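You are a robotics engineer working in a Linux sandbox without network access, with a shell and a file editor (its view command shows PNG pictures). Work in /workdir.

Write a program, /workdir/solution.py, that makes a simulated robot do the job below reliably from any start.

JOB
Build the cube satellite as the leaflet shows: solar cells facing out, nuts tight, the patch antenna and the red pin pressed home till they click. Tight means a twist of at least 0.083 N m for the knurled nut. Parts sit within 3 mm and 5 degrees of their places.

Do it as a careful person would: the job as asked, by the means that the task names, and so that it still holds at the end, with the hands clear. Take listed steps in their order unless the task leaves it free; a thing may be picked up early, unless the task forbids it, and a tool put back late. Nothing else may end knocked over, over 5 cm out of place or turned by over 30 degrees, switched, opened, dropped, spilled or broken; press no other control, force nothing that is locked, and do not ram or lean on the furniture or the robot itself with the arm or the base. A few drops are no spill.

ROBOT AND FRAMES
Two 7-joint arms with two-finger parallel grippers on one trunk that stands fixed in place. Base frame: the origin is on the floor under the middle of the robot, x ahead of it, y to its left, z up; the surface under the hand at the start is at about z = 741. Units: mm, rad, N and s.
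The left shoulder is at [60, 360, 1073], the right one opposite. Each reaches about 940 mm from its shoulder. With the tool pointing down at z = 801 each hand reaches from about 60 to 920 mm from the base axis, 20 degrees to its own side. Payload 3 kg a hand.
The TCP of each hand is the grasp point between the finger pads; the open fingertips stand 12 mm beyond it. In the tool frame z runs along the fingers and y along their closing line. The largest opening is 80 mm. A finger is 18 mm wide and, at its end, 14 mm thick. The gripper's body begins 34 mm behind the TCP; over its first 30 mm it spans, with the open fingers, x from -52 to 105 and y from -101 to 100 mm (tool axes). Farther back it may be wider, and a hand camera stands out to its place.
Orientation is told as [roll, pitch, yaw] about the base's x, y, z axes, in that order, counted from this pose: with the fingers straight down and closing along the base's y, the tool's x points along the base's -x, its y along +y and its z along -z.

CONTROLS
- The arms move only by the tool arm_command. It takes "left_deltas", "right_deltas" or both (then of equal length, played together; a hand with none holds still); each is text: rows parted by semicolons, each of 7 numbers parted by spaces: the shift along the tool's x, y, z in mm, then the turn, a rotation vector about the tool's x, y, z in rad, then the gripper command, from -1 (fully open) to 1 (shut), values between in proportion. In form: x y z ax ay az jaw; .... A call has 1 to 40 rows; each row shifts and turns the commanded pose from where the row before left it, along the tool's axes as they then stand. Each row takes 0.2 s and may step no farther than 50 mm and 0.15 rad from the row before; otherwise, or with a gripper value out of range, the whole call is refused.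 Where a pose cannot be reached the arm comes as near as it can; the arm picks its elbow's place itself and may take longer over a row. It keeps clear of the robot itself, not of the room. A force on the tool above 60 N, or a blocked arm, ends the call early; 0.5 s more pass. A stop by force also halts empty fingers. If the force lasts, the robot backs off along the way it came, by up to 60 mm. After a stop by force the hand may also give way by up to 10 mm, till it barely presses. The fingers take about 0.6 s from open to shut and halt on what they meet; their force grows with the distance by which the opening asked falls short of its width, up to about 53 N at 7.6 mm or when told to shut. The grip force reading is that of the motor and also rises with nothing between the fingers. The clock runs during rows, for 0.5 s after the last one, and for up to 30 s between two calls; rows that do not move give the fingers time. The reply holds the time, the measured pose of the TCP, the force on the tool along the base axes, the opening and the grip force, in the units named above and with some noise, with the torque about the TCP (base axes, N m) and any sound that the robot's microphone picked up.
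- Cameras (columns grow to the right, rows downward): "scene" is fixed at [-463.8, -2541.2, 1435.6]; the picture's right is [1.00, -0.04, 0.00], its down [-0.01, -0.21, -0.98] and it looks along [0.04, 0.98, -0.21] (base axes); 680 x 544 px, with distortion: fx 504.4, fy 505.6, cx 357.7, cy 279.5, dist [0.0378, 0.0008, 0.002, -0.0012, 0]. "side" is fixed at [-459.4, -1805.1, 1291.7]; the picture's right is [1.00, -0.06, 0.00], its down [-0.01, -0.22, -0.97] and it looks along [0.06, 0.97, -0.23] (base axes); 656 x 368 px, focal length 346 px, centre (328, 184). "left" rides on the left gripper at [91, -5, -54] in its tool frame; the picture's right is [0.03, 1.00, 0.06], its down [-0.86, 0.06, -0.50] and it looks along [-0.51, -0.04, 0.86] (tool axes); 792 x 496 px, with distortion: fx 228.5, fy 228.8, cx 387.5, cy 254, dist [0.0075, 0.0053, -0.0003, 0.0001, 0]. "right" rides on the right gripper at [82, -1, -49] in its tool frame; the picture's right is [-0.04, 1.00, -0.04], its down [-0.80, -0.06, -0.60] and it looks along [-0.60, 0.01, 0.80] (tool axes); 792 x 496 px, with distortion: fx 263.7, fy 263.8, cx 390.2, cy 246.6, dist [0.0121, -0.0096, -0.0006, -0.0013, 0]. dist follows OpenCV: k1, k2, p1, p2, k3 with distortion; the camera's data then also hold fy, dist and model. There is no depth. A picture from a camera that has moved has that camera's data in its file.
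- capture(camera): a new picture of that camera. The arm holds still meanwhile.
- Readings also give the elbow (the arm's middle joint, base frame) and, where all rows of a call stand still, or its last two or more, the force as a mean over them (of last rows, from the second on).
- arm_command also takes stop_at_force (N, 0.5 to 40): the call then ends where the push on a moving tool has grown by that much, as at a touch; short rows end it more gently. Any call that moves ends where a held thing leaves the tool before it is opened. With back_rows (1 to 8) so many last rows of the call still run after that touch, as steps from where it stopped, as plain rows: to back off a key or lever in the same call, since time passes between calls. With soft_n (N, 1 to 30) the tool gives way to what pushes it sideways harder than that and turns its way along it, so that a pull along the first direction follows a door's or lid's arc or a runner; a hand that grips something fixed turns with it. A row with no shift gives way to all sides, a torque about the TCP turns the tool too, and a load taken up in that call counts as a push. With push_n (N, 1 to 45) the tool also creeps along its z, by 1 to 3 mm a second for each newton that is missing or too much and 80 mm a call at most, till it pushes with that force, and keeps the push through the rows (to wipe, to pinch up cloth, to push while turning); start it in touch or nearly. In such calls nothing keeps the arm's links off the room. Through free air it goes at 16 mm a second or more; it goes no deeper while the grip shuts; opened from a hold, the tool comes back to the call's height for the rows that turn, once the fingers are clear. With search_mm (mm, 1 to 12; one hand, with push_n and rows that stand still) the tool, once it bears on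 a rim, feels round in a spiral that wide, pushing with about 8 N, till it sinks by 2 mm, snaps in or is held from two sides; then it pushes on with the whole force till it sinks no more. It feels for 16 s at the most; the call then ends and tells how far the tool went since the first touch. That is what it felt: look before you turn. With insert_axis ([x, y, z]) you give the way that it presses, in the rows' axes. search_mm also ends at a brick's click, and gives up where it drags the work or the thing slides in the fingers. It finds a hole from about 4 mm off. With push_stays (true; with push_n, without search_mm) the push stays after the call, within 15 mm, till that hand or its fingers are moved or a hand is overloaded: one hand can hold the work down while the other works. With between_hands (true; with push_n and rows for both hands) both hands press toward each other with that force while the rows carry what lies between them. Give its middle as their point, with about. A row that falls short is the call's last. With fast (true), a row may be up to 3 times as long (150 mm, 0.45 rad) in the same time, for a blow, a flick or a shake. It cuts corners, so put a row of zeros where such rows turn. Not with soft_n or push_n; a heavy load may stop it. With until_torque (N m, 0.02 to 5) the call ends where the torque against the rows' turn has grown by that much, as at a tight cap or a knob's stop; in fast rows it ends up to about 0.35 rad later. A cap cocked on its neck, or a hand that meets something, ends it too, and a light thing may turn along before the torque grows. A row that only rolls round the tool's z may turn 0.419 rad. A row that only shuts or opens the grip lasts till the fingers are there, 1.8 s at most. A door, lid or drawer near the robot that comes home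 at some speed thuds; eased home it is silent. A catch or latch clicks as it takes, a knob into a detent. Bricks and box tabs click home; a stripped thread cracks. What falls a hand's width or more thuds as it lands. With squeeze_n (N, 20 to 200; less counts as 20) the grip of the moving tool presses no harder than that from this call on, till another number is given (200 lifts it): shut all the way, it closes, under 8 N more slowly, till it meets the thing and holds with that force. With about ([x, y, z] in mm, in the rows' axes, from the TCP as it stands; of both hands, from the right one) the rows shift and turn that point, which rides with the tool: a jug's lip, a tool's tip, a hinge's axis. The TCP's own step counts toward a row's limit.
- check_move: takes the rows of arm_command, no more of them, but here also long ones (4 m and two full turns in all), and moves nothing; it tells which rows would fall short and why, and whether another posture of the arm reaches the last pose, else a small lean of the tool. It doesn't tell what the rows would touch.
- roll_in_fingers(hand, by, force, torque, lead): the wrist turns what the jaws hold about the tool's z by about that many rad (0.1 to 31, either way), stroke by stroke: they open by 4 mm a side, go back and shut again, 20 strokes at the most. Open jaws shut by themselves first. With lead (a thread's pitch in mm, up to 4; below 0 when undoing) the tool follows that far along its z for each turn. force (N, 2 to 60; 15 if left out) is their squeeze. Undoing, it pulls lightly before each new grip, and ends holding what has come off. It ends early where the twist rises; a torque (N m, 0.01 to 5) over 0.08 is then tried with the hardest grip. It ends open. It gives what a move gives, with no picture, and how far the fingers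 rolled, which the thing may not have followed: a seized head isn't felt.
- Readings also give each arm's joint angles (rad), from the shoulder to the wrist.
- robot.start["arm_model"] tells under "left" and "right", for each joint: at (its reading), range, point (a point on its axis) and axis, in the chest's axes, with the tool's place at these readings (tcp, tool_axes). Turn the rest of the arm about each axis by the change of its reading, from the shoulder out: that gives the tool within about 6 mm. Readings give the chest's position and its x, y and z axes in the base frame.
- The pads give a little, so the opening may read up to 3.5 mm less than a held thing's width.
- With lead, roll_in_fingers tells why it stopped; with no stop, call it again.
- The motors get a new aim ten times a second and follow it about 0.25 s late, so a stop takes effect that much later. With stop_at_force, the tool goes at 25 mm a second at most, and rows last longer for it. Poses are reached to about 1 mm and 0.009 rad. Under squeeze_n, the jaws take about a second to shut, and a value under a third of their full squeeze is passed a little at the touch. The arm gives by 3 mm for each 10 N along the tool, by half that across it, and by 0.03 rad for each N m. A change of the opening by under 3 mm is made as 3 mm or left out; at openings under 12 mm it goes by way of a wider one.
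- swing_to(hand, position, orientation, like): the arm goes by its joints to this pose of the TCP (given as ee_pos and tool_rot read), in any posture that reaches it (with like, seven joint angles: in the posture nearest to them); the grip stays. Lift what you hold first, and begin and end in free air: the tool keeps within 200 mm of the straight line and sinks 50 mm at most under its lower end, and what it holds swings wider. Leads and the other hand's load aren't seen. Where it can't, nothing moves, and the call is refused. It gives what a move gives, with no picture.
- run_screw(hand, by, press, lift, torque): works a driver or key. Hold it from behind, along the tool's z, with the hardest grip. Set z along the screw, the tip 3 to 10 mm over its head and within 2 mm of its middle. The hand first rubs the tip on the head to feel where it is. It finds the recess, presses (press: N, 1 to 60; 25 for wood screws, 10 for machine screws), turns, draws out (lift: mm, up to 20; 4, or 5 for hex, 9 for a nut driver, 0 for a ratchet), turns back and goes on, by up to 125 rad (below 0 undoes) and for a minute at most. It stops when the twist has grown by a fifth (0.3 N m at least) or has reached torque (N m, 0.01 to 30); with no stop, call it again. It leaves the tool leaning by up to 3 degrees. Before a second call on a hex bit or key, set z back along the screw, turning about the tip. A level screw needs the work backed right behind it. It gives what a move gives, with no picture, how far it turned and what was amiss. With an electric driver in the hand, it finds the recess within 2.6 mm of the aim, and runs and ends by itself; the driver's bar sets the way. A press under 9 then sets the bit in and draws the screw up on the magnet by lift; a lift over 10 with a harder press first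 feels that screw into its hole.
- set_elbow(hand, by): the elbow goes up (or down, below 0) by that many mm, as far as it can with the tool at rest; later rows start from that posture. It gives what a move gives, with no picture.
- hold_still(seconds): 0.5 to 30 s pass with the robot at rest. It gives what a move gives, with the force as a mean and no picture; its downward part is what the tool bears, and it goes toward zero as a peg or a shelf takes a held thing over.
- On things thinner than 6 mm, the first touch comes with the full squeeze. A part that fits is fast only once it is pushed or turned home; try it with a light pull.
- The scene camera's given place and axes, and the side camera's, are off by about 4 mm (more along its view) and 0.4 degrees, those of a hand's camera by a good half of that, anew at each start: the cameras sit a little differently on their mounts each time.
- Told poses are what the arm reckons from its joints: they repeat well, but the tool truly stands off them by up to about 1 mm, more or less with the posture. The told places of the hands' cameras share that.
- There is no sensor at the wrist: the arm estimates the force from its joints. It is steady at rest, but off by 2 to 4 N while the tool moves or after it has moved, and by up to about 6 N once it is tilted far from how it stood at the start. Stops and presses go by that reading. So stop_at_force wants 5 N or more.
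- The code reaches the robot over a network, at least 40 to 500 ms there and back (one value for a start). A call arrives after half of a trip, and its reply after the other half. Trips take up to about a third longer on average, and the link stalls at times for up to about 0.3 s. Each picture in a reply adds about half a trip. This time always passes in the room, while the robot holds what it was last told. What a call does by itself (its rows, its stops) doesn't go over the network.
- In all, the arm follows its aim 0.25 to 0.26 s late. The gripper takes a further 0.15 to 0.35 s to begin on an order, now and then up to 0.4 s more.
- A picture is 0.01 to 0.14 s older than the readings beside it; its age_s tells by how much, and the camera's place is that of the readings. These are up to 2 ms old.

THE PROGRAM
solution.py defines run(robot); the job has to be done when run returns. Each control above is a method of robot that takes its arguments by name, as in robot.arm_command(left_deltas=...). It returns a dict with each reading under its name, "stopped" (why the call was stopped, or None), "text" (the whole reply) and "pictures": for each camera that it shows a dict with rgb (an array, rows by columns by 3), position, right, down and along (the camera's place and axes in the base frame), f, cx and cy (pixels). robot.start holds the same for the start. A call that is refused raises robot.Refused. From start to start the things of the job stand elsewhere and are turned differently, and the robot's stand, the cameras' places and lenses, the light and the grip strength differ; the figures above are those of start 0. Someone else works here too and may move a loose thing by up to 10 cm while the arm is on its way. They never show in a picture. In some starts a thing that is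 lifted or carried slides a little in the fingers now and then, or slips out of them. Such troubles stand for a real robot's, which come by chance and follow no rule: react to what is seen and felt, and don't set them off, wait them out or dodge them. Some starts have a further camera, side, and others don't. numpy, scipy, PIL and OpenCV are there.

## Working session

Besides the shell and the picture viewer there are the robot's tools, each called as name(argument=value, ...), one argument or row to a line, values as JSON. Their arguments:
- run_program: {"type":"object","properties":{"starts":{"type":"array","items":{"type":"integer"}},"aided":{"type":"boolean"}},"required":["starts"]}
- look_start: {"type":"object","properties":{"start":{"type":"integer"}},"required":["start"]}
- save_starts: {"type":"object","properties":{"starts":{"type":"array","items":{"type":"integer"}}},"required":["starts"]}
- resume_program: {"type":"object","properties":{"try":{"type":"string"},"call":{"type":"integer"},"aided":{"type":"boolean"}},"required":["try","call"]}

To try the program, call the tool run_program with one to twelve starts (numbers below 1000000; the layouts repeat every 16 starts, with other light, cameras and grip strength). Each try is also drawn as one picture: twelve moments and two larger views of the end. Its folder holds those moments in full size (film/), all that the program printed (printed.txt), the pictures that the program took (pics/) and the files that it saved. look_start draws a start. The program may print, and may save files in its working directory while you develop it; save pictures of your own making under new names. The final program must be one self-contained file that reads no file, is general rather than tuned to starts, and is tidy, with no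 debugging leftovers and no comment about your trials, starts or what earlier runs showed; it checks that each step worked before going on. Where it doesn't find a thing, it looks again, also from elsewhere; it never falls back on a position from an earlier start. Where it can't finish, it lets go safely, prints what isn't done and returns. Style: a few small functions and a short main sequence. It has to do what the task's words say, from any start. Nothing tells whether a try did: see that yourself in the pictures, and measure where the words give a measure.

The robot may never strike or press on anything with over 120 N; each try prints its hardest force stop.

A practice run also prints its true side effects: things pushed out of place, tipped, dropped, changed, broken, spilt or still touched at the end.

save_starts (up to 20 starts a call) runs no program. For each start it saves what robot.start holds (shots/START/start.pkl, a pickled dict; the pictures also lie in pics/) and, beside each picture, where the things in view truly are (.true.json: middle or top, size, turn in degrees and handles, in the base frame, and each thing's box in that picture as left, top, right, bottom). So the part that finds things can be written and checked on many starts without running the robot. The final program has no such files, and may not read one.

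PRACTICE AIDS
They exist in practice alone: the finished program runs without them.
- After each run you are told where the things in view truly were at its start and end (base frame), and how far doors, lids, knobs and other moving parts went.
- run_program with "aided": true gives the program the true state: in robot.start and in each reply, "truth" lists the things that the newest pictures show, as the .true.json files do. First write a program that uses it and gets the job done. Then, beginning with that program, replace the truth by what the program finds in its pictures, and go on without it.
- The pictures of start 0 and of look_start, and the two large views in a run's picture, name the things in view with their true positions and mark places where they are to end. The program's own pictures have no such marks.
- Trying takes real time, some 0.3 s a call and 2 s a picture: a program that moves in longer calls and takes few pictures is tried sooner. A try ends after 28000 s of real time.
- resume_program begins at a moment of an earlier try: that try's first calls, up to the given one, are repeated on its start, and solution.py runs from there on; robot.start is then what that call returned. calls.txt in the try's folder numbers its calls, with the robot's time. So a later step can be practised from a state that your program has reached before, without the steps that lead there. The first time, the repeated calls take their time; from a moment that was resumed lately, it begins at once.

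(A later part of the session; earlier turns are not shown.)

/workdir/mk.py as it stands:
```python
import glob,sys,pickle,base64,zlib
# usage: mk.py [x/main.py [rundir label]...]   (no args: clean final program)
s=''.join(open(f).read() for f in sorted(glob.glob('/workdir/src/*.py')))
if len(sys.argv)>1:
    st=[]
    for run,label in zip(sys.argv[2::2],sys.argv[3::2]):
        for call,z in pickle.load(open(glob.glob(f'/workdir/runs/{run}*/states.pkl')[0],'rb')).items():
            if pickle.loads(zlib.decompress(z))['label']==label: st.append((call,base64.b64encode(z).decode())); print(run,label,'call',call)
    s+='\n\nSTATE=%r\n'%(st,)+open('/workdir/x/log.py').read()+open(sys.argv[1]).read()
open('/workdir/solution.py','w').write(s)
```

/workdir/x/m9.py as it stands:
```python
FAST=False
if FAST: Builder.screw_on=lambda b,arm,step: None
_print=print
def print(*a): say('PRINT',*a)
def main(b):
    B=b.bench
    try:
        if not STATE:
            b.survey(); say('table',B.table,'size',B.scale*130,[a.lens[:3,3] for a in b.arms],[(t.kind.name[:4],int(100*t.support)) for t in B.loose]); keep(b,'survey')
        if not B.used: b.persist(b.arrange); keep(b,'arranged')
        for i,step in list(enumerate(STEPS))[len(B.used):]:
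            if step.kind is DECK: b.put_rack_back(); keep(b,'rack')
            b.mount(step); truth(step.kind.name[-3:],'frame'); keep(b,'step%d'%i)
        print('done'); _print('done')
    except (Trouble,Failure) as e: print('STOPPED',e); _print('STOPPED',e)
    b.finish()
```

```bash
cd /workdir && cat src/h_plan.py
```

```text
# ---------------------------------------------------------------- the leaflet's steps, and how to take the parts

@dataclass(eq=False)
class Step:
    """seats: equally good end poses in the frame's axes. entry: how far above them the part first meets its guide.

    bite: how far it has to be led on from there before it may be let go.
    """
    kind: Kind
    seats: list
    entry: float
    bite: float = 11.0


def threaded(kind, z, x=0.0, y=0.0, bite=11.0):
    turns = min(kind.turns[1], 12)
    return Step(kind, [shift(x, y, z) @ spin(2 * np.pi * k / turns) for k in range(turns)], ROD_TIP - z, bite)


def storey(board, z):
    return [threaded(board, z), threaded(SPACER, z + 1.6, -33, 0), threaded(SPACER, z + 1.6, 33, 4)]


STACK = [*storey(BATTERY, 22), *storey(COMPUTER, 51.6), threaded(RADIO, 81.2)]
WALLS = 4 * [Step(PANEL, [turn @ shift(0, -47.1, 16.1) for turn in QUARTERS], RAIL_TOP - 16.1)]
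TOP = [threaded(DECK, 83.6), *(threaded(NUT, 114, x, y, 4) for x, y in RODS),
       Step(PIN, [shift(0, -36, 124.5) @ spin(2 * yaw) @ spin(np.pi / 2, Y) @ shift(z=-7) for yaw in ROUND], 17, 10),
       Step(PATCH, [shift(z=126.3) @ turn for turn in QUARTERS], 5.4, 3)]
STEPS = STACK + WALLS + TOP
GAP = 4.0


@dataclass
class Grip:
    """tool: the tool's pose in the part's axes. goal: the part's pose at the end."""
    arm: Arm
    part: Thing
    tool: np.ndarray
    width: float
    goal: np.ndarray
    cost: float

    @property
    def opening(self):
        return min(max(self.width + 2 * GAP, 12.5), 80)

    def skin(self, T):
        return self.arm.skin(T @ self.tool, self.opening)


@lru_cache
def holds(kind, scale):
    """The tool's poses in the axes of such a part, with the widths there and how awkward they are."""
    found = []
    for (x, y, tips, yaw, width), half, lean in product(kind.grips, (0, np.pi), np.radians(range(-45, 46, 9))):
        place = scale * np.array([x, y, tips]) + (12 * np.cos(lean) + 9 * abs(np.sin(lean))) * Z
        found.append((shift(*place) @ spin(yaw + half) @ spin(lean, Y) @ DOWN, scale * width,
                      10 * abs(lean) + np.hypot(x, y) / 10 + (tips - kind.grips[0][2]) / 4))
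    return [np.array(column) for column in zip(*found)]


def grips(arms, part, goals, slack):
    """The ways within reach to take the part and bring it to one of the goals, the easiest first."""
    tools, widths, awkward = holds(part.kind, part.scale)
    found = []
    for arm, goal in product(arms, goals):
        starts, ends = part.T @ tools, goal @ tools
        cost = (awkward + arm.strain(starts, slack) + arm.strain(ends, slack) + 10 * (1 + ends[:, 2, 2])
                + arm.wrist(starts)[0] / 1000)
        found += [Grip(arm, part, tools[i], widths[i], goal, cost[i])
                  for i in np.flatnonzero(np.isfinite(cost) & (ends[:, 2, 2] < -0.69))]
    return sorted(found, key=lambda grip: grip.cost)


def roomy_grips(bench, arms, part, goals, lift=0.0):
    """The grips with room for the hand, both at the part and that far above the goal."""
    others = bench.things(part)
    for grip in grips(arms, part, goals, bench.slack):
        if (bench.room_under(grip.skin(part.T), [part, *others], part) > 0.5
                and bench.room_under(grip.skin(grip.goal), others, bench.frame if lift else None) > -lift):
            yield grip


def grip_for(bench, arms, step, parts=None):
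    """The easiest grip by which the step can be done, or None."""
    goals = [bench.place_of(seat) for seat in step.seats if all(norm((seat - part.T)[:3, 3]) > 1 for part in bench.used)]
    lift = bench.scale * step.entry - step.bite - 4
    choices = [next(roomy_grips(bench, arms, part, goals, lift), None) for part in parts or bench.all_of(step.kind)]
    return min(filter(None, choices), key=lambda grip: grip.cost, default=None)


# ---------------------------------------------------------------- bringing things within reach

@contextmanager
def imagined(thing, T):
    thing.T, real = T, thing.T
    try:
        yield
    finally:
        thing.T = real


def soles(thing, poses):
    """For each of the poses, points that cover the thing's underside."""
    corners = thing.scale * thing.shape.corners
    sole = lattice(*np.linspace(corners.min(0), corners.max(0), 15).T[:2], [0])
    return sole @ poses[:, :3, :3].transpose(0, 2, 1) + poses[:, None, :3, 3]


def effort(thing, poses):
    return norm(soles(thing, poses) - soles(thing, thing.T[None])).mean(1)


def shoulder_distances(arms, poses):
    return np.array([norm(poses[:, :2, 3] - arm.shoulder[:2]) for arm in arms])


def poses_on_mat(bench, thing, turns, pitch):
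    """Poses of the thing all over the mat, turned from its own by these angles."""
    places = GRID[::pitch, ::pitch][bench.mat[::pitch, ::pitch]] + bench.table * Z
    poses = np.tile([spin(yaw_of(thing.T) + turn) for turn in np.radians(turns)], (len(places), 1, 1, 1))
    poses[..., :3, 3] = places[:, None]
    return poses.reshape(-1, 4, 4)


def free_poses(bench, arms, thing, blocked=False):
    """Poses within reach to put the thing down in, the roomy and near ones first."""
    poses = poses_on_mat(bench, thing, range(-180, 180, 45) if thing is not bench.frame else (-30, 0, 30), 25)
    poses = poses[(shoulder_distances(arms, poses).min(0) < 840) & (abs(poses[:, 1, 3]) < 590)]
    free = distance_to(footprint(bench.things(thing), 0) | (bench.ground > 0) | ~bench.mat | blocked)
    room = free[cells(soles(thing, poses))].min(1)
    cost = effort(thing, poses) + 4 * np.maximum(90 - room, 0) + 3 * np.maximum(shoulder_distances(arms, poses).min(0) - 740, 0)
    return poses[room > 10][cost[room > 10].argsort()][:500]


def clearance(bench, grip):
    """How much room there is under the hand and the part on the level way to the goal."""
    way = between(grip.part.T, grip.goal, 13)
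    if not all(np.isfinite(grip.arm.strain(T @ grip.tool)) for T in way):
        return -np.inf
    swept = np.vstack(soles(grip.part, way))
    points = [swept[~footprint([grip.part], 4)[cells(swept)]], *map(grip.skin, way)]
    return bench.room_under(np.vstack(points), bench.things(grip.part))


def drag_to(bench, arms, goal):
    """The grip by which the rack can be slid to the goal, or None."""
    return next((grip for grip in roomy_grips(bench, arms, bench.rack, [goal]) if clearance(bench, grip) > -1), None)


def can_take(bench, arms, thing):
    return any(roomy_grips(bench, arms, thing, [thing.T]))


def carry_to(bench, arms, thing, poses, useful=lambda: True):
    """The grip that brings the thing to the first of the poses in which it is useful."""
    for T in poses if can_take(bench, arms, thing) else []:
        with imagined(thing, T):
            if not useful() or (footprint([thing], 3) & footprint(bench.things(thing), 0)).any():
                continue
        for grip in roomy_grips(bench, arms, thing, [T]):
            if np.isfinite(clearance(bench, grip)):
                return grip
    raise Trouble(f"there is no way to bring the {thing.kind.name} to a better place")


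def regrip(bench, arms, step):
    """The grip that lays a part for the step where it can be taken as the step needs."""
    if step.kind is PANEL or not bench.all_of(step.kind):
        raise Trouble(f"there is no {step.kind.name} to be taken")
    part = bench.all_of(step.kind)[0]
    return carry_to(bench, arms, part, free_poses(bench, arms, part), lambda: grip_for(bench, arms, step, [part]))


def lane_to(rack, goal):
    return footprint([replace(rack, T=T) for T in between(rack.T, goal, 13)], 0)


def rack_goals(bench, arms):
    """Poses to which the rack can be slid so that its panels are in reach."""
    rack, goals = bench.rack, []
    free = distance_to((bench.ground > 0) | ~bench.mat) + 10 * footprint([rack], 2)
    poses = np.concatenate([[rack.T], poses_on_mat(bench, rack, range(-72, 73, 12), 7)])
    for slot in SLOTS[bench.built_in(PANEL):]:
        far = shoulder_distances(arms, poses @ shift(*rack.scale * slot[:3, 3])).min(0)
        poses = poses[far < np.where(effort(rack, poses) > 0, 778, 788)]
    for T in poses[effort(rack, poses).argsort()]:
        way = between(rack.T, T, 13)
        if free[cells(soles(rack, way))].min() > 6 and all(effort(replace(rack, T=T), old[None]) > 25 for old in goals):
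            goals.append(T)
            if len(goals) == 60:
                break
    return goals


def arrangements(bench, arms):
    """Stands for the frame that both arms reach, each with a goal for the rack; the likely best first."""
    frame, rack = bench.frame, bench.rack
    stands = np.concatenate([[frame.T], poses_on_mat(bench, frame, range(-45, 45, 15), 5)])
    stands = stands[shoulder_distances(arms, stands).max(0) < 780]
    under, moved = cells(soles(frame, stands)), effort(frame, stands)
    parts = distance_to(footprint(bench.things(frame, rack), 0))
    base = (np.maximum(shoulder_distances(arms, stands).max(0) - 725, 0) ** 2 / 100 + 0.01 * moved + 6 * (moved > 0)
            + 0.05 * np.maximum(90 - parts[under].min(1), 0))
    plans = []
    for T in rack_goals(bench, arms):
        lane = lane_to(rack, T)
        room = distance_to(lane | (bench.ground > 0) | ~bench.mat)[under].min(1)
        cost = base + 150 / (room + 0.1) + 0.03 * effort(rack, T[None]) + 8 * (np.minimum(parts[under].min(1), parts[lane].min()) < 10)
        for _ in range(4):
            stand = stands[cost.argmin()]
            repeats = sum(norm((stand - plan[1])[:3, 3]) < 30 for plan in plans)
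            plans.append((cost.min() + repeats, stand, T))
            cost[norm((stands - stand)[:, :3, 3]) < 45] = np.inf
    return sorted(plans, key=lambda plan: plan[0])


def rearranging(bench, arms, stand, goal):
    """Yields the grips, one after the other, that bring the frame to the stand and the rack to its goal."""
    frame, rack, wary = bench.frame, bench.rack, replace(bench, slack=SLACK)
    lane = lane_to(rack, goal)
    needed = lane | footprint([replace(frame, T=stand)], 0)

    def handy(frame_at=stand, rack_at=goal):
        early = any(step.kind is part.kind for step in STACK)
        with imagined(frame, frame_at), imagined(rack, rack_at if early else rack.T):
            return can_take(wary, arms, part)

    def frame_aside(useful):
        return carry_to(bench, arms, frame, [stand, *free_poses(bench, arms, frame, lane)], useful)

    for part in bench.things(frame, rack):
        if (footprint([part], 10) & needed).any() or (not handy() and handy(np.eye(4), rack.T)):
            if not handy(frame.T, rack.T):
                yield frame_aside(lambda: can_take(wary, arms, part))
            yield carry_to(bench, arms, part, free_poses(bench, arms, part, needed), handy)
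    for tolerance in 1, 5, 8:
        if effort(rack, goal[None]) > tolerance:
            if (footprint([frame], 3) & lane).any() or not drag_to(bench, arms, goal):
                yield frame_aside(lambda: drag_to(wary, arms, goal))
            yield drag_to(bench, arms, goal)
    if effort(frame, stand[None]) > 6:
        yield carry_to(bench, arms, frame, [stand])


def tidying(bench, arms):
    """Yields the grips that bring the rack back to where it stood."""
    if effort(bench.rack, bench.rack_home[None]) > 15:
        yield from rearranging(bench, arms, bench.frame.T, bench.rack_home)


def rehearse(bench, arms, stand, goal):
    """How hard the rest of the job would be with this arrangement."""
    bench, cost = bench.draft(), 0.0
    try:
        for grip in rearranging(bench, arms, stand, goal):
            far = effort(grip.part, grip.goal[None])[0] / 100 - clearance(bench, grip) / 5
            grip.part.T, cost = grip.goal, cost + 3 + far * (grip.part.kind is FRAME)
        for step in STEPS[len(bench.used):]:
            if step.kind is PANEL:
                bench.single_out_panel()
            for grip in tidying(bench, arms) if step.kind is DECK else []:
                grip.part.T, cost = grip.goal, cost + 20 * (grip.part is not bench.rack)
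            if not grip_for(bench, arms, step):
                grip = regrip(bench, arms, step)
                grip.part.T, cost = grip.goal, cost + 3 + grip.cost
            grip = grip_for(bench, arms, step)
            bench.build_in(grip.part, bench.seat_at(grip.goal))
            cost += grip.cost
    except Trouble:
        return 1e4 - 100 * len(bench.used)
    return cost


def best_arrangement(bench, arms):
    plans, costs = arrangements(bench, arms)[:30], []
    for cost, *plan in plans:
        if sum(one < 1e3 for one in costs) == 10 or cost + 3 * (len(STEPS) - len(bench.used)) > min(costs, default=np.inf):
            break
        costs.append(cost + rehearse(bench, arms, *plan))
    if not costs:
        raise Trouble("there is no room for the frame and the rack within reach")
    return plans[np.argmin(costs)][1:]
```

```bash
cd /workdir && cat src/i_job.py; cat x/log.py
```

```text
# ---------------------------------------------------------------- the job

STROKE, TIGHT = 1.4, 0.13


class Builder:
    def __init__(self, robot):
        self.robot, self.bench, self.grip, self.seat = robot, Bench(), None, None
        self.arms = [Arm(robot, side) for side in ("left", "right")]

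    def park(self, arm):
        home = shift(420, 480 * arm.sign, 1080) @ DOWN
        if arm.aim[2, 3] < 950:
            arm.move(arm.within_reach(shift(z=1000 - arm.aim[2, 3]) @ arm.aim))
        if norm((arm.aim - home)[:3, 3]) > 5:
            arm.move(home)
        if norm((arm.T - home)[:3, 3]) > 20 or arm.twisted:
            arm.swing(home)

    def travel(self, arm, goal):
        """Up, over everything on the table and down to the goal, with the other arm out of the way."""
        self.park(self.arms[arm is self.arms[0]])
        if arm.twisted and not arm.load:
            self.park(arm)
        points = np.vstack([hand_skin(80)] + ([arm.load.at(arm.load.shape.corners)] if arm.load else []))
        hang = max(-(points @ T[2, :3]).min() for T in (arm.aim, goal))
        height = self.bench.table + 160 + hang
        tops = [arm.within_reach(shift(z=height - T[2, 3]) @ T) for T in (arm.aim, goal) if T[2, 3] < height]
        arm.move(*tops, goal)
        if norm((arm.T - goal)[:3, 3]) > 8:
            arm.settle(goal)

    def overview(self, arm, aside=0.0):
        views = []
        for y, distance in (350, 340), (70, 360):
            self.travel(arm, arm.within_reach(arm.facing(np.array([725, y * arm.sign + aside, 741]), distance, lean=0.33)))
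            views.append(arm.look())
        return views

    def circle(self, arm):
        """Views of the frame from several sides."""
        views, middle = [], self.bench.frame.at(60 * Z)
        ahead = np.arctan2(*(middle - arm.shoulder)[1::-1])
        for yaw, lean, distance in (0, 0.45, 240), (-1.2, 0, 230), (0, 0, 230), (1.2, 0, 230), (0, -0.35, 290):
            T = arm.facing(middle, distance, ahead + yaw, lean)
            self.travel(arm, arm.within_reach(shift(z=max(self.bench.table + 180 - T[2, 3], 0)) @ T))
            views.append(arm.look())
        return views

    def find_frame(self):
        """Looks over the table till the frame is found; returns the views."""
        views = [[arm.view_of(self.robot.start)] for arm in self.arms]
        for aside in 0, 70, -70:
            for arm, own in zip(self.arms, views):
                own += self.overview(arm, aside)
            if any(self.bench.find_frame(own) for own in views):
                return sum(views, [])
        raise Failure("the frame is not to be seen")

    def calibrate(self):
        """Corrects the cameras' places, the table's height and the kit's scale on views of the frame."""
        bench, rounds = self.bench, []
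        for arm in self.arms[::-1]:
            around = self.circle(arm)
            rounds.append((around, fit(bench.frame, around, (5, 5, 8, 1e-4, 1e-4, 0.05, 0.02), FAR + 3 * NEAR,
                                       lens_spread=(2.5, 0.005))))
        bench.table, scale = np.mean([(frame.T[2, 3], frame.scale) for _, frame in rounds], 0)
        for around, frame in rounds:
            frame.T[2, 3], frame.scale = bench.table, scale
            bench.frame = fit(frame, around, (2, 2, 1e-3, 1e-4, 1e-4, 0.02, 1e-5), 2 * NEAR, lens_spread=(2.5, 0.005))

    def check_kit(self):
        for kind in LOOSE_KINDS:
            if self.bench.missing(kind):
                raise Trouble(f"a {kind.name} is not to be seen")

    def survey(self):
        views = self.find_frame()
        self.calibrate()
        self.bench.find_loose(views)
        with suppress(Failure):
            self.persist(self.check_kit)
        self.bench.map_trays()
        self.bench.rack_home = self.bench.rack.T

    def look_around(self, aside):
        """Finds everything anew that is not in a hand."""
        bench = self.bench
        views = [view for arm in self.arms for view in self.overview(arm, aside)]
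        bench.find_frame_again(views)
        bench.find_loose(views, [self.grip.part for arm in self.arms if arm.load])

    def persist(self, action, *arguments):
        """Tries the action a few times, with a look around from somewhere else after each trouble."""
        for aside in 0, 40, -60, 140, -160, 10:
            try:
                if aside:
                    self.look_around(aside)
                return action(*arguments)
            except Trouble as trouble:
                print("Trouble:", trouble)
        raise Failure("the troubles do not end")

    def follow(self, thing, view, least=SEEN):
        """Updates the thing's pose from a new view."""
        others, spread = self.bench.things(thing), STANDING if thing.kind is FRAME else FLAT
        best = best_of(fit(thing, [view], spread, rounds, others) for rounds in (NEAR, FAR))
        if thing.kind in (FRAME, RACK) and best.support < 0.55:
            turned = [replace(thing, T=thing.T @ spin(turn)) for turn in np.radians(range(-20, 21, 5))]
            best = best_of([best, *(fit(one, [view], FLAT, WIDE, others) for one in turned)])
        if best.support < least:
            raise Trouble(f"the {thing.kind.name} is not where it was expected")
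        thing.T = best.T

    def take(self, grip):
        arm, part = grip.arm, grip.part
        arm.opening = min(grip.width + 30, 80)
        self.travel(arm, shift(z=45) @ part.T @ grip.tool)
        if part.kind is not PANEL:
            self.follow(part, arm.look())
        arm.opening = grip.opening
        arm.settle(shift(z=25) @ part.T @ grip.tool)
        if arm.touch(-25 * Z, 10) > 1.5:
            raise Trouble(f"the fingers met something at the {part.kind.name}")
        held = inv(arm.T) @ part.T
        held[1, 3] -= (held @ grip.tool)[1, 3]
        least = max(min(width for *_, width in part.kind.grips) * part.scale - 4, 0.2)
        if not least < arm.grip(0, squeeze_n=200) < grip.width + 2:
            self.let_go(grip)
            raise Trouble(f"the {part.kind.name} is not in the fingers")
        self.grip, arm.load, arm.clicked = grip, replace(part, T=held), False

    def let_go(self, grip):
        arm = grip.arm
        arm.load = None
        arm.grip(grip.opening)
        arm.move(shift(z=50) @ arm.aim)
        arm.grip(80)

    def put_back(self):
        """Lays the load down where it was taken."""
        grip = self.grip
        self.travel(grip.arm, shift(z=30) @ grip.part.T @ grip.tool)
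        grip.arm.touch(-30 * Z, 10)
        self.let_go(grip)

    def relocate(self, grip):
        """Slides the rack, or carries anything else low over the table, to the grip's goal."""
        if not grip:
            raise Trouble("the rack cannot be slid as planned")
        arm, part = grip.arm, grip.part
        self.take(grip)
        lift = 0 if part.kind is RACK else 12 + part.shape.radius / 3 - max(clearance(self.bench, grip), -140)
        with suppress(Trouble):
            arm.move(*(shift(z=lift) @ T @ inv(arm.load.T) for T in between(part.T, grip.goal, 13)), stride=20)
        if arm.load and lift:
            arm.touch((grip.goal - arm.aim @ arm.load.T)[2, 3] * Z, 25 if part.kind is FRAME else 10)
        part.T = grip.goal
        self.let_go(grip)
        self.follow(part, arm.look())

    def arrange(self):
        """Brings the frame and the panels within reach."""
        for grip in rearranging(self.bench, self.arms, *best_arrangement(self.bench, self.arms)):
            self.relocate(grip)

    def put_rack_back(self):
        try:
            self.persist(lambda: [self.relocate(grip) for grip in tidying(self.bench, self.arms)])
        except Failure:
            print("Not done: putting the rack back")

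    def next_panel(self):
        """Looks at the foremost panel in the rack from its front, and notes how it stands and faces in its slot."""
        bench, rack, draft = self.bench, self.bench.rack, self.bench.draft()
        draft.single_out_panel()
        if not grip_for(replace(draft, slack=1), self.arms, WALLS[0]):
            self.arrange()
        middle = rack.at(SLOTS[bench.built_in(PANEL)][:3, 3] + 80 * Z)
        arm = min(self.arms, key=lambda one: norm(one.shoulder - middle))
        self.travel(arm, arm.within_reach(arm.facing(middle, 150, yaw_of(rack.T) + ACROSS)))
        view = arm.look()
        self.follow(rack, view)
        bench.single_out_panel()
        panel = bench.loose.pop()
        face = view.sample(view.pixels(panel.at(lattice((-20, 0, 20), [0], (60, 70, 80))))[None])[0]
        facing = QUARTERS[2 * int(green(*face.T).mean() > 0.5)]
        bench.loose.append(best_of(
            fit(replace(panel, T=panel.T @ shift(x) @ spin(lean, X) @ facing), [view],
                (2, 0.5, 0.3, 0.02, 1e-4, 0.01, 1e-5), NEAR, bench.things(), panel.T[:3, :3])
            for x, lean in product((-3, -1.5, 0, 1.5, 3), (-0.025, 0, 0.025))))
        if bench.loose[-1].support < SEEN:
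            raise Trouble("the solar panel is not in its slot")

    def watch(self, arm):
        """A view of the arm's load from the side, by the other hand's camera, whose place is set right on the frame."""
        other, frame, hand = self.arms[arm is self.arms[0]], self.bench.frame, Thing(hand_shape(arm.width), arm.T)
        ahead = np.arctan2(*(frame.T[:3, 3] - other.shoulder)[1::-1])

        def merit(T):
            eye = hand.local((T @ other.mount)[:3, 3])
            hidden = hand.shape.hides(arm.load.at(arm.load.shape.edges[:, :3]), eye).mean()
            gap = norm(other.skin(T, 80)[::9] - arm.skin(arm.T, 0)[::9, None]).min()
            return (1.2 - hidden) * abs(unit(eye)[1]) * min(gap / 60 - 0.7, 1) - other.strain(T)

        other.move(max((other.facing(frame.at(140 * Z), 345, ahead - other.sign * turn, -0.7)
                        for turn in (-0.1, 0.3, 0.7, 1.1, 1.5)), key=merit))
        view = other.look()
        self.park(other)
        view.lens = view.lens.copy()
        view.others.append(hand)
        fit(frame, [view], np.full(7, 1e-6), lens_spread=(2, 0.004))
        return view

    def inspect(self, arm, doubtful):
        """Sees where the frame is and how the load sits in the fingers, in which it may have slid."""
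        view, load = arm.look(), arm.load
        tool, axes = view.tool, view.tool[:3, :3]

        def best_slid(views):
            return best_of(fit(replace(load, T=shift(z=-sunk) @ tool @ spin(tilt, Y) @ load.T), views,
                               (1, 0.7, 3, 0.02, 0.04, 0.02, 1e-5), FAR[1:], axes=axes)
                           for sunk, tilt in product((0, 3, 6, 9), (-0.07, 0, 0.07)))

        def firm(views):
            return fit(replace(load, T=tool @ load.T), views, (1, 1, 0.3, 0.005, 0.005, 0.02, 1e-5), FAR[1:], axes=axes)

        seen = firm([view])
        view.others.append(seen)
        self.follow(self.bench.frame, view, 0.3)
        view.others.pop()
        if doubtful or seen.support < 0.55 or best_slid([view]).support > seen.support + 0.08:
            views = [view, self.watch(arm)]
            seen, slid = firm(views), best_slid(views)
            seen = slid if slid.support > seen.support + 0.04 else seen
        load.T = inv(tool) @ seen.T

    def lead_in(self, step):
        """Brings the load onto its rods or into its slot, as far as the hand has room; returns the way that is left."""
        grip, arm, bench, entry = self.grip, self.grip.arm, self.bench, self.bench.scale * step.entry

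        def tool_at(lift):
            return shift(z=lift) @ bench.place_of(self.seat) @ inv(arm.load.T)

        self.travel(arm, tool_at(entry + 20))
        across = unit(arm.T[:3, 1] * [1, 1, 0])
        along = 1.4 * np.cross(across, Z)
        for attempt, aside in enumerate([0 * Z, 0 * Z, along, -along, across, -across]):
            self.inspect(arm, attempt == 1 or (attempt == 0 and step.kind is PANEL))
            arm.settle(shift(*aside) @ tool_at(entry + 8))
            lowest = max(3 - bench.room_under(arm.skin(tool_at(0), grip.opening), bench.things(grip.part)), -1)
            left = lowest + arm.touch((lowest - entry - 8) * Z, 12)
            if left < entry - step.bite or arm.clicked:
                return left
            arm.move(tool_at(entry + 20))
        if step.kind is not PANEL:
            self.put_back()
        raise Trouble(f"the {step.kind.name} does not go in")

    def upright(self, arm, point, yaws):
        """The tool with its fingertips at a point of the frame, in the yaw that leaves the last joint most play."""
        poses = [shift(z=12) @ self.bench.place_of(pose(point, yaw * Z)) @ DOWN for yaw in yaws]
        return min(poses, key=lambda T: abs(arm.wrist(T)[1]))

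    def screw_on(self, arm, step):
        """Turns the nut in strokes short enough to keep the fingers off the deck's disc: briskly first, then by feel."""
        rod = step.seats[0][:3, 3]
        yaws = np.arctan2(rod[1], rod[0]) + np.array([0, np.pi])
        self.travel(arm, self.upright(arm, rod + 60 * Z, yaws))
        self.follow(self.bench.frame, arm.look())
        start = self.upright(arm, rod + 9.5 * Z, yaws) @ spin(-STROKE / 2)
        arm.opening = 21
        arm.settle(shift(z=18) @ start)
        if arm.touch(-18 * Z, 10) > 1.5 or arm.grip(0, squeeze_n=20) < 10:
            arm.grip(21)
            raise Failure("the nut is not on its rod")
        for _ in range(4):
            arm.send(4 * [0, *4 * [spin(STROKE / 4)], 21, *4 * [spin(-STROKE / 4)]], squeeze_n=20)
            arm.settle(start)
        felt = []
        while felt[-2:] != [True, True]:
            if len(felt) == 30:
                raise Failure("the nut does not get tight")
            felt.append(arm.roll(1.15, TIGHT))
            arm.settle(start)
        arm.send([0, shift(z=6), REST, *5 * [spin(0.05)], REST, shift(z=-6), REST, 21], squeeze_n=200)
        arm.track(start @ spin(0.25))
        arm.move(shift(z=30) @ arm.aim)

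    def press(self, arm, part, forces=()):
        """Presses on the part with shut fingers, with these forces till it clicks; returns how high it stood.

        The arm gives way outwards under a push, so the push is aimed a little inwards.
        """
        corners = apply(self.seat, part.shape.corners)
        T = self.upright(arm, [*corners.mean(0)[:2], corners[:, 2].max()], ACROSS * np.arange(0.5, 4))
        T = shift(z=max(6 - self.bench.room_under(arm.skin(T, 0), [self.bench.frame]), 0)) @ T
        arm.opening = 0
        self.travel(arm, shift(z=60) @ T)
        arm.settle(shift(z=60) @ T)
        left = arm.touch(-65 * Z, 8) - 5
        for force in forces:
            if not arm.clicked:
                arm.touch(30 * (0.16 * unit(arm.shoulder - T[:3, 3]) - Z), force)
                arm.settle(shift(z=arm.T[2, 3] - T[2, 3] + 3) @ T)
        arm.move(shift(z=60) @ T)
        arm.grip(80)
        return left

    def looks_seated(self, arm, part):
        view, place = arm.look(), self.bench.place_of(self.seat)
        seen = fit(replace(part, T=place), [view], (1, 1, 3, 0.01, 0.01, 0.02, 1e-5), others=[self.bench.frame])
        return seen.support > SEEN and (seen.T - place)[2, 3] < 4

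    def fetch(self, step):
        """Takes a part for the step, and notes the seat that it is to have."""
        bench = self.bench
        if step.kind is PANEL:
            self.next_panel()
        if not grip_for(bench, self.arms, step):
            self.relocate(regrip(bench, self.arms, step))
        grip = grip_for(bench, self.arms, step)
        if not grip:
            raise Trouble(f"there is no way to take the {step.kind.name}")
        self.seat = bench.seat_at(grip.goal)
        self.take(grip)

    def put_in(self, step):
        if not any(arm.load for arm in self.arms):
            self.fetch(step)
        left = self.lead_in(step)
        self.let_go(self.grip)
        return left

    def mount(self, step):
        left = self.persist(self.put_in, step)
        arm, part = self.grip.arm, self.grip.part
        if step.kind is NUT:
            self.persist(self.screw_on, arm, step)
        elif step.kind in (PIN, PATCH):
            if not arm.clicked:
                self.press(arm, part, (15, 28, 40, 40))
            if not arm.clicked:
                raise Failure(f"the {step.kind.name} does not click")
        elif left > 3 and not (step in STACK and self.looks_seated(arm, part)):
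            if self.press(arm, part) > 3:
                raise Failure(f"the {step.kind.name} is stuck on its way down")
        self.bench.build_in(part, self.seat)

    def finish(self):
        """Lays down what is still held, takes the hands clear and tells what is not done."""
        for arm in sorted(self.arms, key=lambda one: not one.load):
            with suppress(Trouble, self.robot.Refused):
                if arm.load:
                    self.put_back()
            with suppress(Trouble, self.robot.Refused):
                self.park(arm)
        for step in STEPS[len(self.bench.used):]:
            print("Not done:", step.kind.name)


def run(robot):
    builder = Builder(robot)
    try:
        builder.survey()
        builder.persist(builder.arrange)
        for step in STACK + WALLS:
            builder.mount(step)
        builder.put_rack_back()
        for step in TOP:
            builder.mount(step)
    except (Trouble, Failure, robot.Refused) as reason:
        print("Stopped:", reason)
    builder.finish()
# ---- development wrapper: logs calls, views and fits; saves/restores state for resume
import pickle,base64,zlib,traceback,sys,time as _time
np.set_printoptions(suppress=True,precision=2,linewidth=200)
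KINDS={k.name:k for k in(FRAME,PANEL,*LOOSE_KINDS)}
LOG={'views':[],'fits':[]}; _out=[]; NCALL=[0]; TRUTH=[[]]
def say(*a): _out.append(' '.join(str(x) for x in a))
class Spy:
    def __init__(s,r): s.r=r; s.start=r.start; s.Refused=r.Refused
    def __getattr__(s,name):
        def call(**kw):
            r=getattr(s.r,name)(**kw); NCALL[0]+=1; s.last=r
            if r.get('truth'): TRUTH[0]=r['truth']
            if name!='capture':
                side=kw.get('hand') or('left' if 'left_deltas' in kw else 'right'); o={k:v for k,v in kw.items() if 'deltas' not in k and k!='hand'}
                extra=[l for l in r['text'].split('\n') if l and not l.startswith(('left_','right_','time_s','chest','truth','left joints allow','right joints allow'))]
                say('#%d'%NCALL[0],side[0],name[:4],o or '',np.array(r[side+'_ee_pos']),'F',np.array(r[side+'_wrist_force']),'Tz',r[side+'_ft_torque'][2],'w',r[side+'_gripper_width'],r[side+'_finger_force'],'q%.1f,%.1f'%tuple(r[side+'_joint angles'][1:3]),' | '.join(extra)[:400].replace('the force on the tool changed by as much as was asked; the commanded pose now lies on the row\'s line, as far along as the tool got','FORCE'))
            return r
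        return call
_view_of=Arm.view_of
def view_of(self,reply):
    v=_view_of(self,reply); v.id=len(LOG['views']); p=dict(reply['pictures'][self.side]); p['rgb']=cv2.imencode('.jpg',np.ascontiguousarray(p['rgb'][...,::-1]),[cv2.IMWRITE_JPEG_QUALITY,96,cv2.IMWRITE_JPEG_SAMPLING_FACTOR,cv2.IMWRITE_JPEG_SAMPLING_FACTOR_444])[1]
    LOG['views'].append(dict(pic=p,side=self.side,tool=v.tool,width=self.width,call=NCALL[0],truth=reply.get('truth'),lens=self.lens)); say('#%d'%NCALL[0],'view',v.id,self.side); return v
Arm.view_of=view_of
_fit=fit
def pack(t): return dict(kind=t.kind.name if t.kind else None,T=t.T.copy(),scale=t.scale,support=t.support,shape=None if t.kind and t.shape is t.kind.shape else(t.shape.edges,t.shape.boxes))
def unpack(d):
    k=KINDS.get(d['kind']); s=Shape()
    if d['shape'] is None: s=k.shape
    else: s.edges,s.boxes=d['shape']
    return Thing(s,d['T'],d['scale'],k,d['support'])
def fit(thing,views,*a,**kw):
    r=_fit(thing,views,*a,**kw); f=sys._getframe(1)
    while f.f_code.co_name.startswith(('<','best_of')): f=f.f_back
    who=f.f_code.co_name
    if not who.startswith('find'):
        e=inv(thing.T)@r.T; LOG['fits'].append(dict(who=who,given=pack(thing),thing=pack(r),views=[v.id for v in views],others=[pack(t) for t in views[-1].others[1:]]))
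        say('   fit',len(LOG['fits'])-1,who,r.kind.name if r.kind else '',[v.id for v in views],'sup %.2f'%r.support,'at',r.T[:3,3],'%.1f'%np.degrees(yaw_of(r.T)),'moved',e[:3,3],np.degrees(turn_of(e)))
    return r
Arm.call_number=NCALL
STATES={}
def keep(b,label):
    B=b.bench; d={k:v for k,v in B.__dict__.items() if k not in('frame','loose','used')}
    if d.get('ground') is not None: d['ground']=d['ground'].astype(np.int16)
    STATES[NCALL[0]]=zlib.compress(pickle.dumps(dict(label=label,frame=pack(B.frame),loose=[pack(t) for t in B.loose],used=[pack(t) for t in B.used],rest=d,own={k:v for k,v in b.__dict__.items() if k not in('robot','bench','arms','grip')},arms=[{k:getattr(a,k) for k in('lens','aim','mount','opening')} for a in b.arms])))
    say('=== STATE',label,'call',NCALL[0],'t',b.arms[0].reply['time_s'],b.arms[1].reply['time_s'],'real %.0f'%(_time.time()-_T0))
def begin(robot):
    robot=Spy(robot)
    if not STATE: return Builder(robot)
    NCALL[0],s=min(((c,pickle.loads(zlib.decompress(base64.b64decode(z)))) for c,z in STATE),key=lambda x:sum(norm(a['aim'][:3,3]-robot.start[k+'_ee_pos']) for a,k in zip(x[1]['arms'],('left','right'))))
    robot.start=dict(robot.start,pictures={k:dict(rgb=np.zeros((8,8,3),np.uint8),position=Z,right=X,down=Y,along=Z,f=1,cx=0,cy=0) for k in('left','right')})
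    b=Builder(robot); B=b.bench; B.frame=unpack(s['frame']); B.table=B.frame.T[2,3]; B.__dict__.update(s['rest']); B.loose=[unpack(t) for t in s['loose']]; B.used=[Thing(KINDS[k].shape,np.eye(4),1,KINDS[k]) if isinstance(k,str) else unpack(k) for k in s['used']]; b.__dict__.update(s.get('own',{}))
    for a,d in zip(b.arms,s['arms']): a.__dict__.update(d)
    return b
def truth(*names):
    for t in TRUTH[0]:
        if any(n in t['name'] for n in names): say('   true',t['name'],t['centre'],t['yaw'],t['tilt'],t['foot_top_z'])
_T0=_time.time()
def run(robot):
    try: main(begin(robot))
    except Exception: say(traceback.format_exc()[-900:]); _print(_out[-1][-200:])
    open('log.txt','w').write('\n'.join(_out)+'\n'); pickle.dump(LOG,open('log.pkl','wb')); pickle.dump(STATES,open('states.pkl','wb'))
```

```bash
cd /workdir && export OMP_NUM_THREADS=1 && cp -r src src_ctx7 && python3 mk.py x/m9.py && python3 -m pyflakes solution.py 2>&1 | head -20; cat u3.py; time python3 u3.py 17 2>&1 | tail -20; cat dev.py; cat sm.sh cs.sh tr.sh
```

```text
python3.13: No module named pyflakes
from dev import *
import time
A=fake_arms()
def outl(im,t,c):
    cs=cells(t.at(t.shape.corners)); cv2.polylines(im,[cv2.convexHull(np.int32(cs).T[:,::-1].copy())],True,c)
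def d(g): return '--' if g is None else '%s%.0f'%(g.arm.side[0],g.cost)
def play(B):
    t0=time.time(); row=[]; ok=True
    im=np.zeros(B.mat.shape+(3,),np.uint8); im[B.mat]=(0,0,90); im[B.ground>0]=(70,70,70)
    for t in B.things(): outl(im,t,(255,255,0))
    try:
        plan=best_arrangement(B,A); row+=['%.0fs'%(time.time()-t0),str(shoulder_distances(A,plan[0][None]).T[0].round())]; home=B.rack.T
        for g in rearranging(B,A,*plan):
            g.part.T=g.goal; outl(im,g.part,(255,0,255)); row+=['>'+g.part.kind.name[:3],d(g)]
        outl(im,B.frame,(0,255,0)); outl(im,B.rack,(255,0,0)); row+=['|']
        for st in STACK+WALLS+TOP:
            if st.kind is PANEL: B.single_out_panel()
            for g in tidying(B,A) if st.kind is DECK else []: g.part.T=g.goal; outl(im,g.part,(255,128,0)); row+=['<'+g.part.kind.name[:3],d(g)]
            g=grip_for(B,A,st)
            if not g:
                g=regrip(B,A,st); p=g.part; p.T=g.goal; outl(im,p,(0,255,255)); row+=['>',d(g)]; g=grip_for(B,A,st)
            if g.cost>3.5: row+=[st.kind.name[:2]+':'+d(g)]
            B.build_in(g.part,B.seat_at(g.goal))
    except Trouble as e: row+=['TROUBLE',str(e)]; ok=False
    return ok,' '.join(row)+' %.0fs'%(time.time()-t0),im[::-1,::-1][20:-20,110:-110]
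if __name__=='__main__':
    ims=[]
    for n in [int(a) for a in sys.argv[1:]] or [0]+STARTS:
        ok,row,im=play(cached_bench(n)); print(n,row,flush=True); ims.append(im)
    save('v/t.png',grid(ims,4))
17 23s [705. 662.] >spa r1 >red l1 >fra r3 >rac r12 >fra r3 | ba:l9 <rac l7 re:r13 24s
import glob,pickle,json,sys,os
for _f in sorted(glob.glob('/workdir/src/*.py')): exec(compile(open(_f).read(),_f,'exec'))
np.set_printoptions(suppress=True,precision=3,linewidth=200)
from vis0 import loadp,save,grid
def told_tool(r,side):
    T=shift(*r[side+'_ee_pos']); T[:3,:3]=Rotation.from_euler('xyz',r[side+'_tool_rot']).as_matrix(); return T@DOWN
def mount_of(start,side):
    return inv(told_tool(start,side))@View(start['pictures'][side],np.eye(4)).told
def mkview(f,lens,mount,opening=80):
    v=View(loadp(f),lens); v.others=[Thing(hand_shape(opening),v.told@inv(mount))]; return v
def overlay(v,things,z=3,size=None,marks=True):
    uvs=[v.outline(t,[o for o in things if o is not t]) for t in things]
    al=np.vstack([u[1] for u in uvs])
    if len(al)==0: return np.zeros((size or 100,size or 100,3),np.uint8)
    c=(al.min(0)+al.max(0))/2; h=(al.max(0)-al.min(0)).max()/2+8
    if size: z=size/(2*h)
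    n=int(round(2*h*z)); M=np.array([[-z,0,(c[0]+h)*z],[0,-z,(c[1]+h)*z]])
    im=cv2.warpAffine(np.ascontiguousarray(v.rgb),M,(size or n,size or n),flags=cv2.INTER_CUBIC)
    for _,uv,nr in uvs:
        if not len(uv) or not marks: continue
        o,w=v.edges_near(uv,nr,1.5)
        for p,a,b in zip(uv@M[:,:2].T+M[:,2],o,w):
            cv2.circle(im,(int(p[0]*8),int(p[1]*8)),8,(0,255,0) if abs(a)<.8 and b>.4 else (255,0,0),-1,cv2.LINE_AA,3)
    return im
def ortho(v,T,xs,ys,z,res,gridmm=10):
    u,w=np.meshgrid(np.arange(xs[0],xs[1],1/res),np.arange(ys[1],ys[0],-1/res))
    uv=v.pixels(apply(T,np.stack([u,w,u*0+z],-1))).astype(np.float32)
    im=cv2.remap(np.ascontiguousarray(v.rgb),uv[...,0],uv[...,1],cv2.INTER_CUBIC)
    if gridmm:
        for x in np.arange(np.ceil(xs[0]/gridmm)*gridmm,xs[1],gridmm):
            for y in np.arange(np.ceil(ys[0]/gridmm)*gridmm,ys[1],gridmm):
                cv2.drawMarker(im,(int(round((x-xs[0])*res)),int(round((ys[1]-y)*res))),(255,0,0) if x or y else (255,255,0),0,4)
    return im
def load(n):
    d=pickle.load(open(glob.glob(f'/workdir/runs/00[89]_start{n}/data.pkl')[0],'rb'))
    d['lens']={s:np.eye(4) for s in('left','right')}; d['V']={}
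    for k,p in d['pics'].items():
        s=k.split('_')[0]; v=View(p,d['lens'][s]); v.tool=v.told@inv(d['mount'][s]); v.others=[Thing(hand_shape(80),v.tool)]; d['V'][k]=v
    d['get']=lambda name:[t for t in d['truth'] if name in t['name']]
    return d
STARTS=[17,18,19,20,21,22,23,24,25,27,28,29,30,31]
def tpose(t): return shift(*t['centre'][:2],t['foot_top_z'][0])@spin(np.radians(t['yaw']))
KINDS={k.name:k for k in(FRAME,PANEL,*LOOSE_KINDS)}
def pack(t): return dict(kind=t.kind.name if t.kind else None,T=t.T.copy(),scale=t.scale,support=t.support,shape=None if t.kind and t.shape is t.kind.shape else(t.shape.edges,t.shape.boxes))
def unpack(d):
    k=KINDS.get(d['kind']); s=Shape()
    if d['shape'] is None: s=k.shape
    else: s.edges,s.boxes=d['shape']
    return Thing(s,d['T'].copy(),d['scale'],k,d['support'])
def fake_arms():
    out=[]
    for side,sg in(('left',1),('right',-1)):
        a=Arm.__new__(Arm); a.side,a.sign,a.shoulder=side,sg,np.array([60,360.*sg,1073]); out.append(a)
    return out
def cached_bench(n):
    s=pickle.load(open('/workdir/benches.pkl','rb'))[n]; B=Bench(); B.bare,B.mat=s['bare'],s['mat']; B.frame=unpack(s['frame']); B.table=B.frame.T[2,3]; B.frame.shape=frame_shape(); B.loose=[unpack(t) for t in s['loose']]; B.map_trays(); B.rack.shape=rack_shape(0); B.rack_home=B.rack.T; return B
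def runlog(prefix):
    L=pickle.load(open(glob.glob(f'/workdir/runs/{prefix}*/log.pkl')[0],'rb')); cache={}
    def view(i):
        if i not in cache:
            d=L['views'][i]; p=dict(d['pic']); p['rgb']=cv2.imdecode(p['rgb'],1)[...,::-1]; v=View(p,d['lens']); v.tool=d['tool']; v.others=[Thing(hand_shape(d['width']),v.tool)]; v.id=i; v.truth=d['truth']; v.side=d['side']; v.call=d['call']; cache[i]=v
        return cache[i]
    L['view']=view; return L
def crop(v,point,r,size=380):
    c=v.pixels(np.array([point],float))[0]; h=r*v.focal[0]/norm(v.T[:3,3]-point); z=size/2/h
    return cv2.warpAffine(np.ascontiguousarray(v.rgb),np.array([[-z,0,(c[0]+h)*z],[0,-z,(c[1]+h)*z]]),(size,size),flags=cv2.INTER_CUBIC)
def fk(side,q,n=0):
    m=pickle.load(open(f'/workdir/shots/{n}/start.pkl','rb'))['arm_model'][side]; T=shift(z=1073); out=[]
    for a,a0,p,ax in zip(q,m['at'],m['point'],m['axis']):
        out.append((apply(T,p),T[:3,:3]@ax)); T=T@shift(*p)@spin(a-a0,unit(np.array(ax)))@shift(*-np.array(p))
    return out,apply(T,m['tcp'])
def state(run,label):
    import zlib
    for call,z in pickle.load(open(glob.glob(f'/workdir/runs/{run}*/states.pkl')[0],'rb')).items():
        s=pickle.loads(zlib.decompress(z))
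        if s['label']==label:
            B=Bench(); B.frame=unpack(s['frame']); B.__dict__.update(s['rest']); B.loose=[unpack(t) for t in s['loose']]; B.used=[unpack(t) for t in s['used']]; return B
def why(B,A,st,p,n=10):
    goals=[B.place_of(seat) for seat in st.seats if all(norm((seat-q.T)[:3,3])>1 for q in B.used)]
    print(p.kind.name,p.T[:3,3].round(),round(np.degrees(yaw_of(p.T))),shoulder_distances(A,p.T[None]).T.round(),'frame',B.frame.T[:2,3].round(),shoulder_distances(A,np.array(goals[:1])).T.round())
    for g in grips(A,p,goals,0)[:n]:
        print('  ',g.arm.side,round(g.width),g.tool[:3,2].round(2),round(g.cost,1),min((round(float(B.room_under(g.skin(p.T),[t] if t else [])),1),t.kind.name[:4] if t else '') for t in B.things()+[None]),round(float(B.room_under(g.skin(g.goal),B.things(p))),1))
def mark(v,pt,r,pts,size=380):
    im=crop(v,pt,r,size); c=v.pixels(np.array([pt],float))[0]; h=r*v.focal[0]/norm(v.T[:3,3]-pt); z=size/2/h
    for p in v.pixels(pts): cv2.circle(im,(int((c[0]+h-p[0])*z),int((c[1]+h-p[1])*z)),1,(0,255,0),-1)
    return im
#!/bin/bash
# sm.sh runprefix : one-line summary per try
for d in runs/$1*; do echo "$(basename $d): $(grep -E "^PRINT|STATE|Trouble|Error|Refused" $d/log.txt | grep -v "raise " | awk '/STATE/{s=$3; t=$NF; next} {sub(/PRINT (Looking again, as )?/,""); sub(/<run_path>./,""); printf "[%s] %s; ", s, $0} END{print "real",t}' | cut -c1-420)"; done
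#!/bin/bash
# cs.sh run fromlabel tolabel [width]: compact log section; of a series of like fits only the best
sed -n "/STATE $2 /,/STATE $3 /p" runs/$1*/log.txt | sed -e "s/ arm_//; s/{'stop_at_force': \([0-9]*\)}/sf\1/; s/ Tz [-0-9.]*//; s/stopped in row/row/; s/stops so far.*N//" | tr -s ' ' | grep -v "^#[0-9]* view\|File \|^ *~\|^ *self\|^ *raise" | awk '/^ fit/{split($0,a,"sup "); s=substr(a[2],1,4); if($3!=who && line){print line; line=""; best=0}; who=$3; if(s>=best){best=s; line=$0}; next} {if(line) print line; line=""; best=0; print}' | cut -c1-${4:-150}
#!/bin/bash
# tr.sh run before [maxcount] : context before each trouble
grep -m ${3:-3} -B $2 "^PRINT" runs/$1*/log.txt | grep -v "^#[0-9]* view" | sed -e "s/ arm_//; s/{'stop_at_force': \([0-9]*\)}/sf\1/; s/ Tz [-0-9.]*//; s/stopped in row/row/" | tr -s ' ' | cut -c1-${4:-190}
real	0m24.461s
user	0m23.814s
sys	0m0.620s
```

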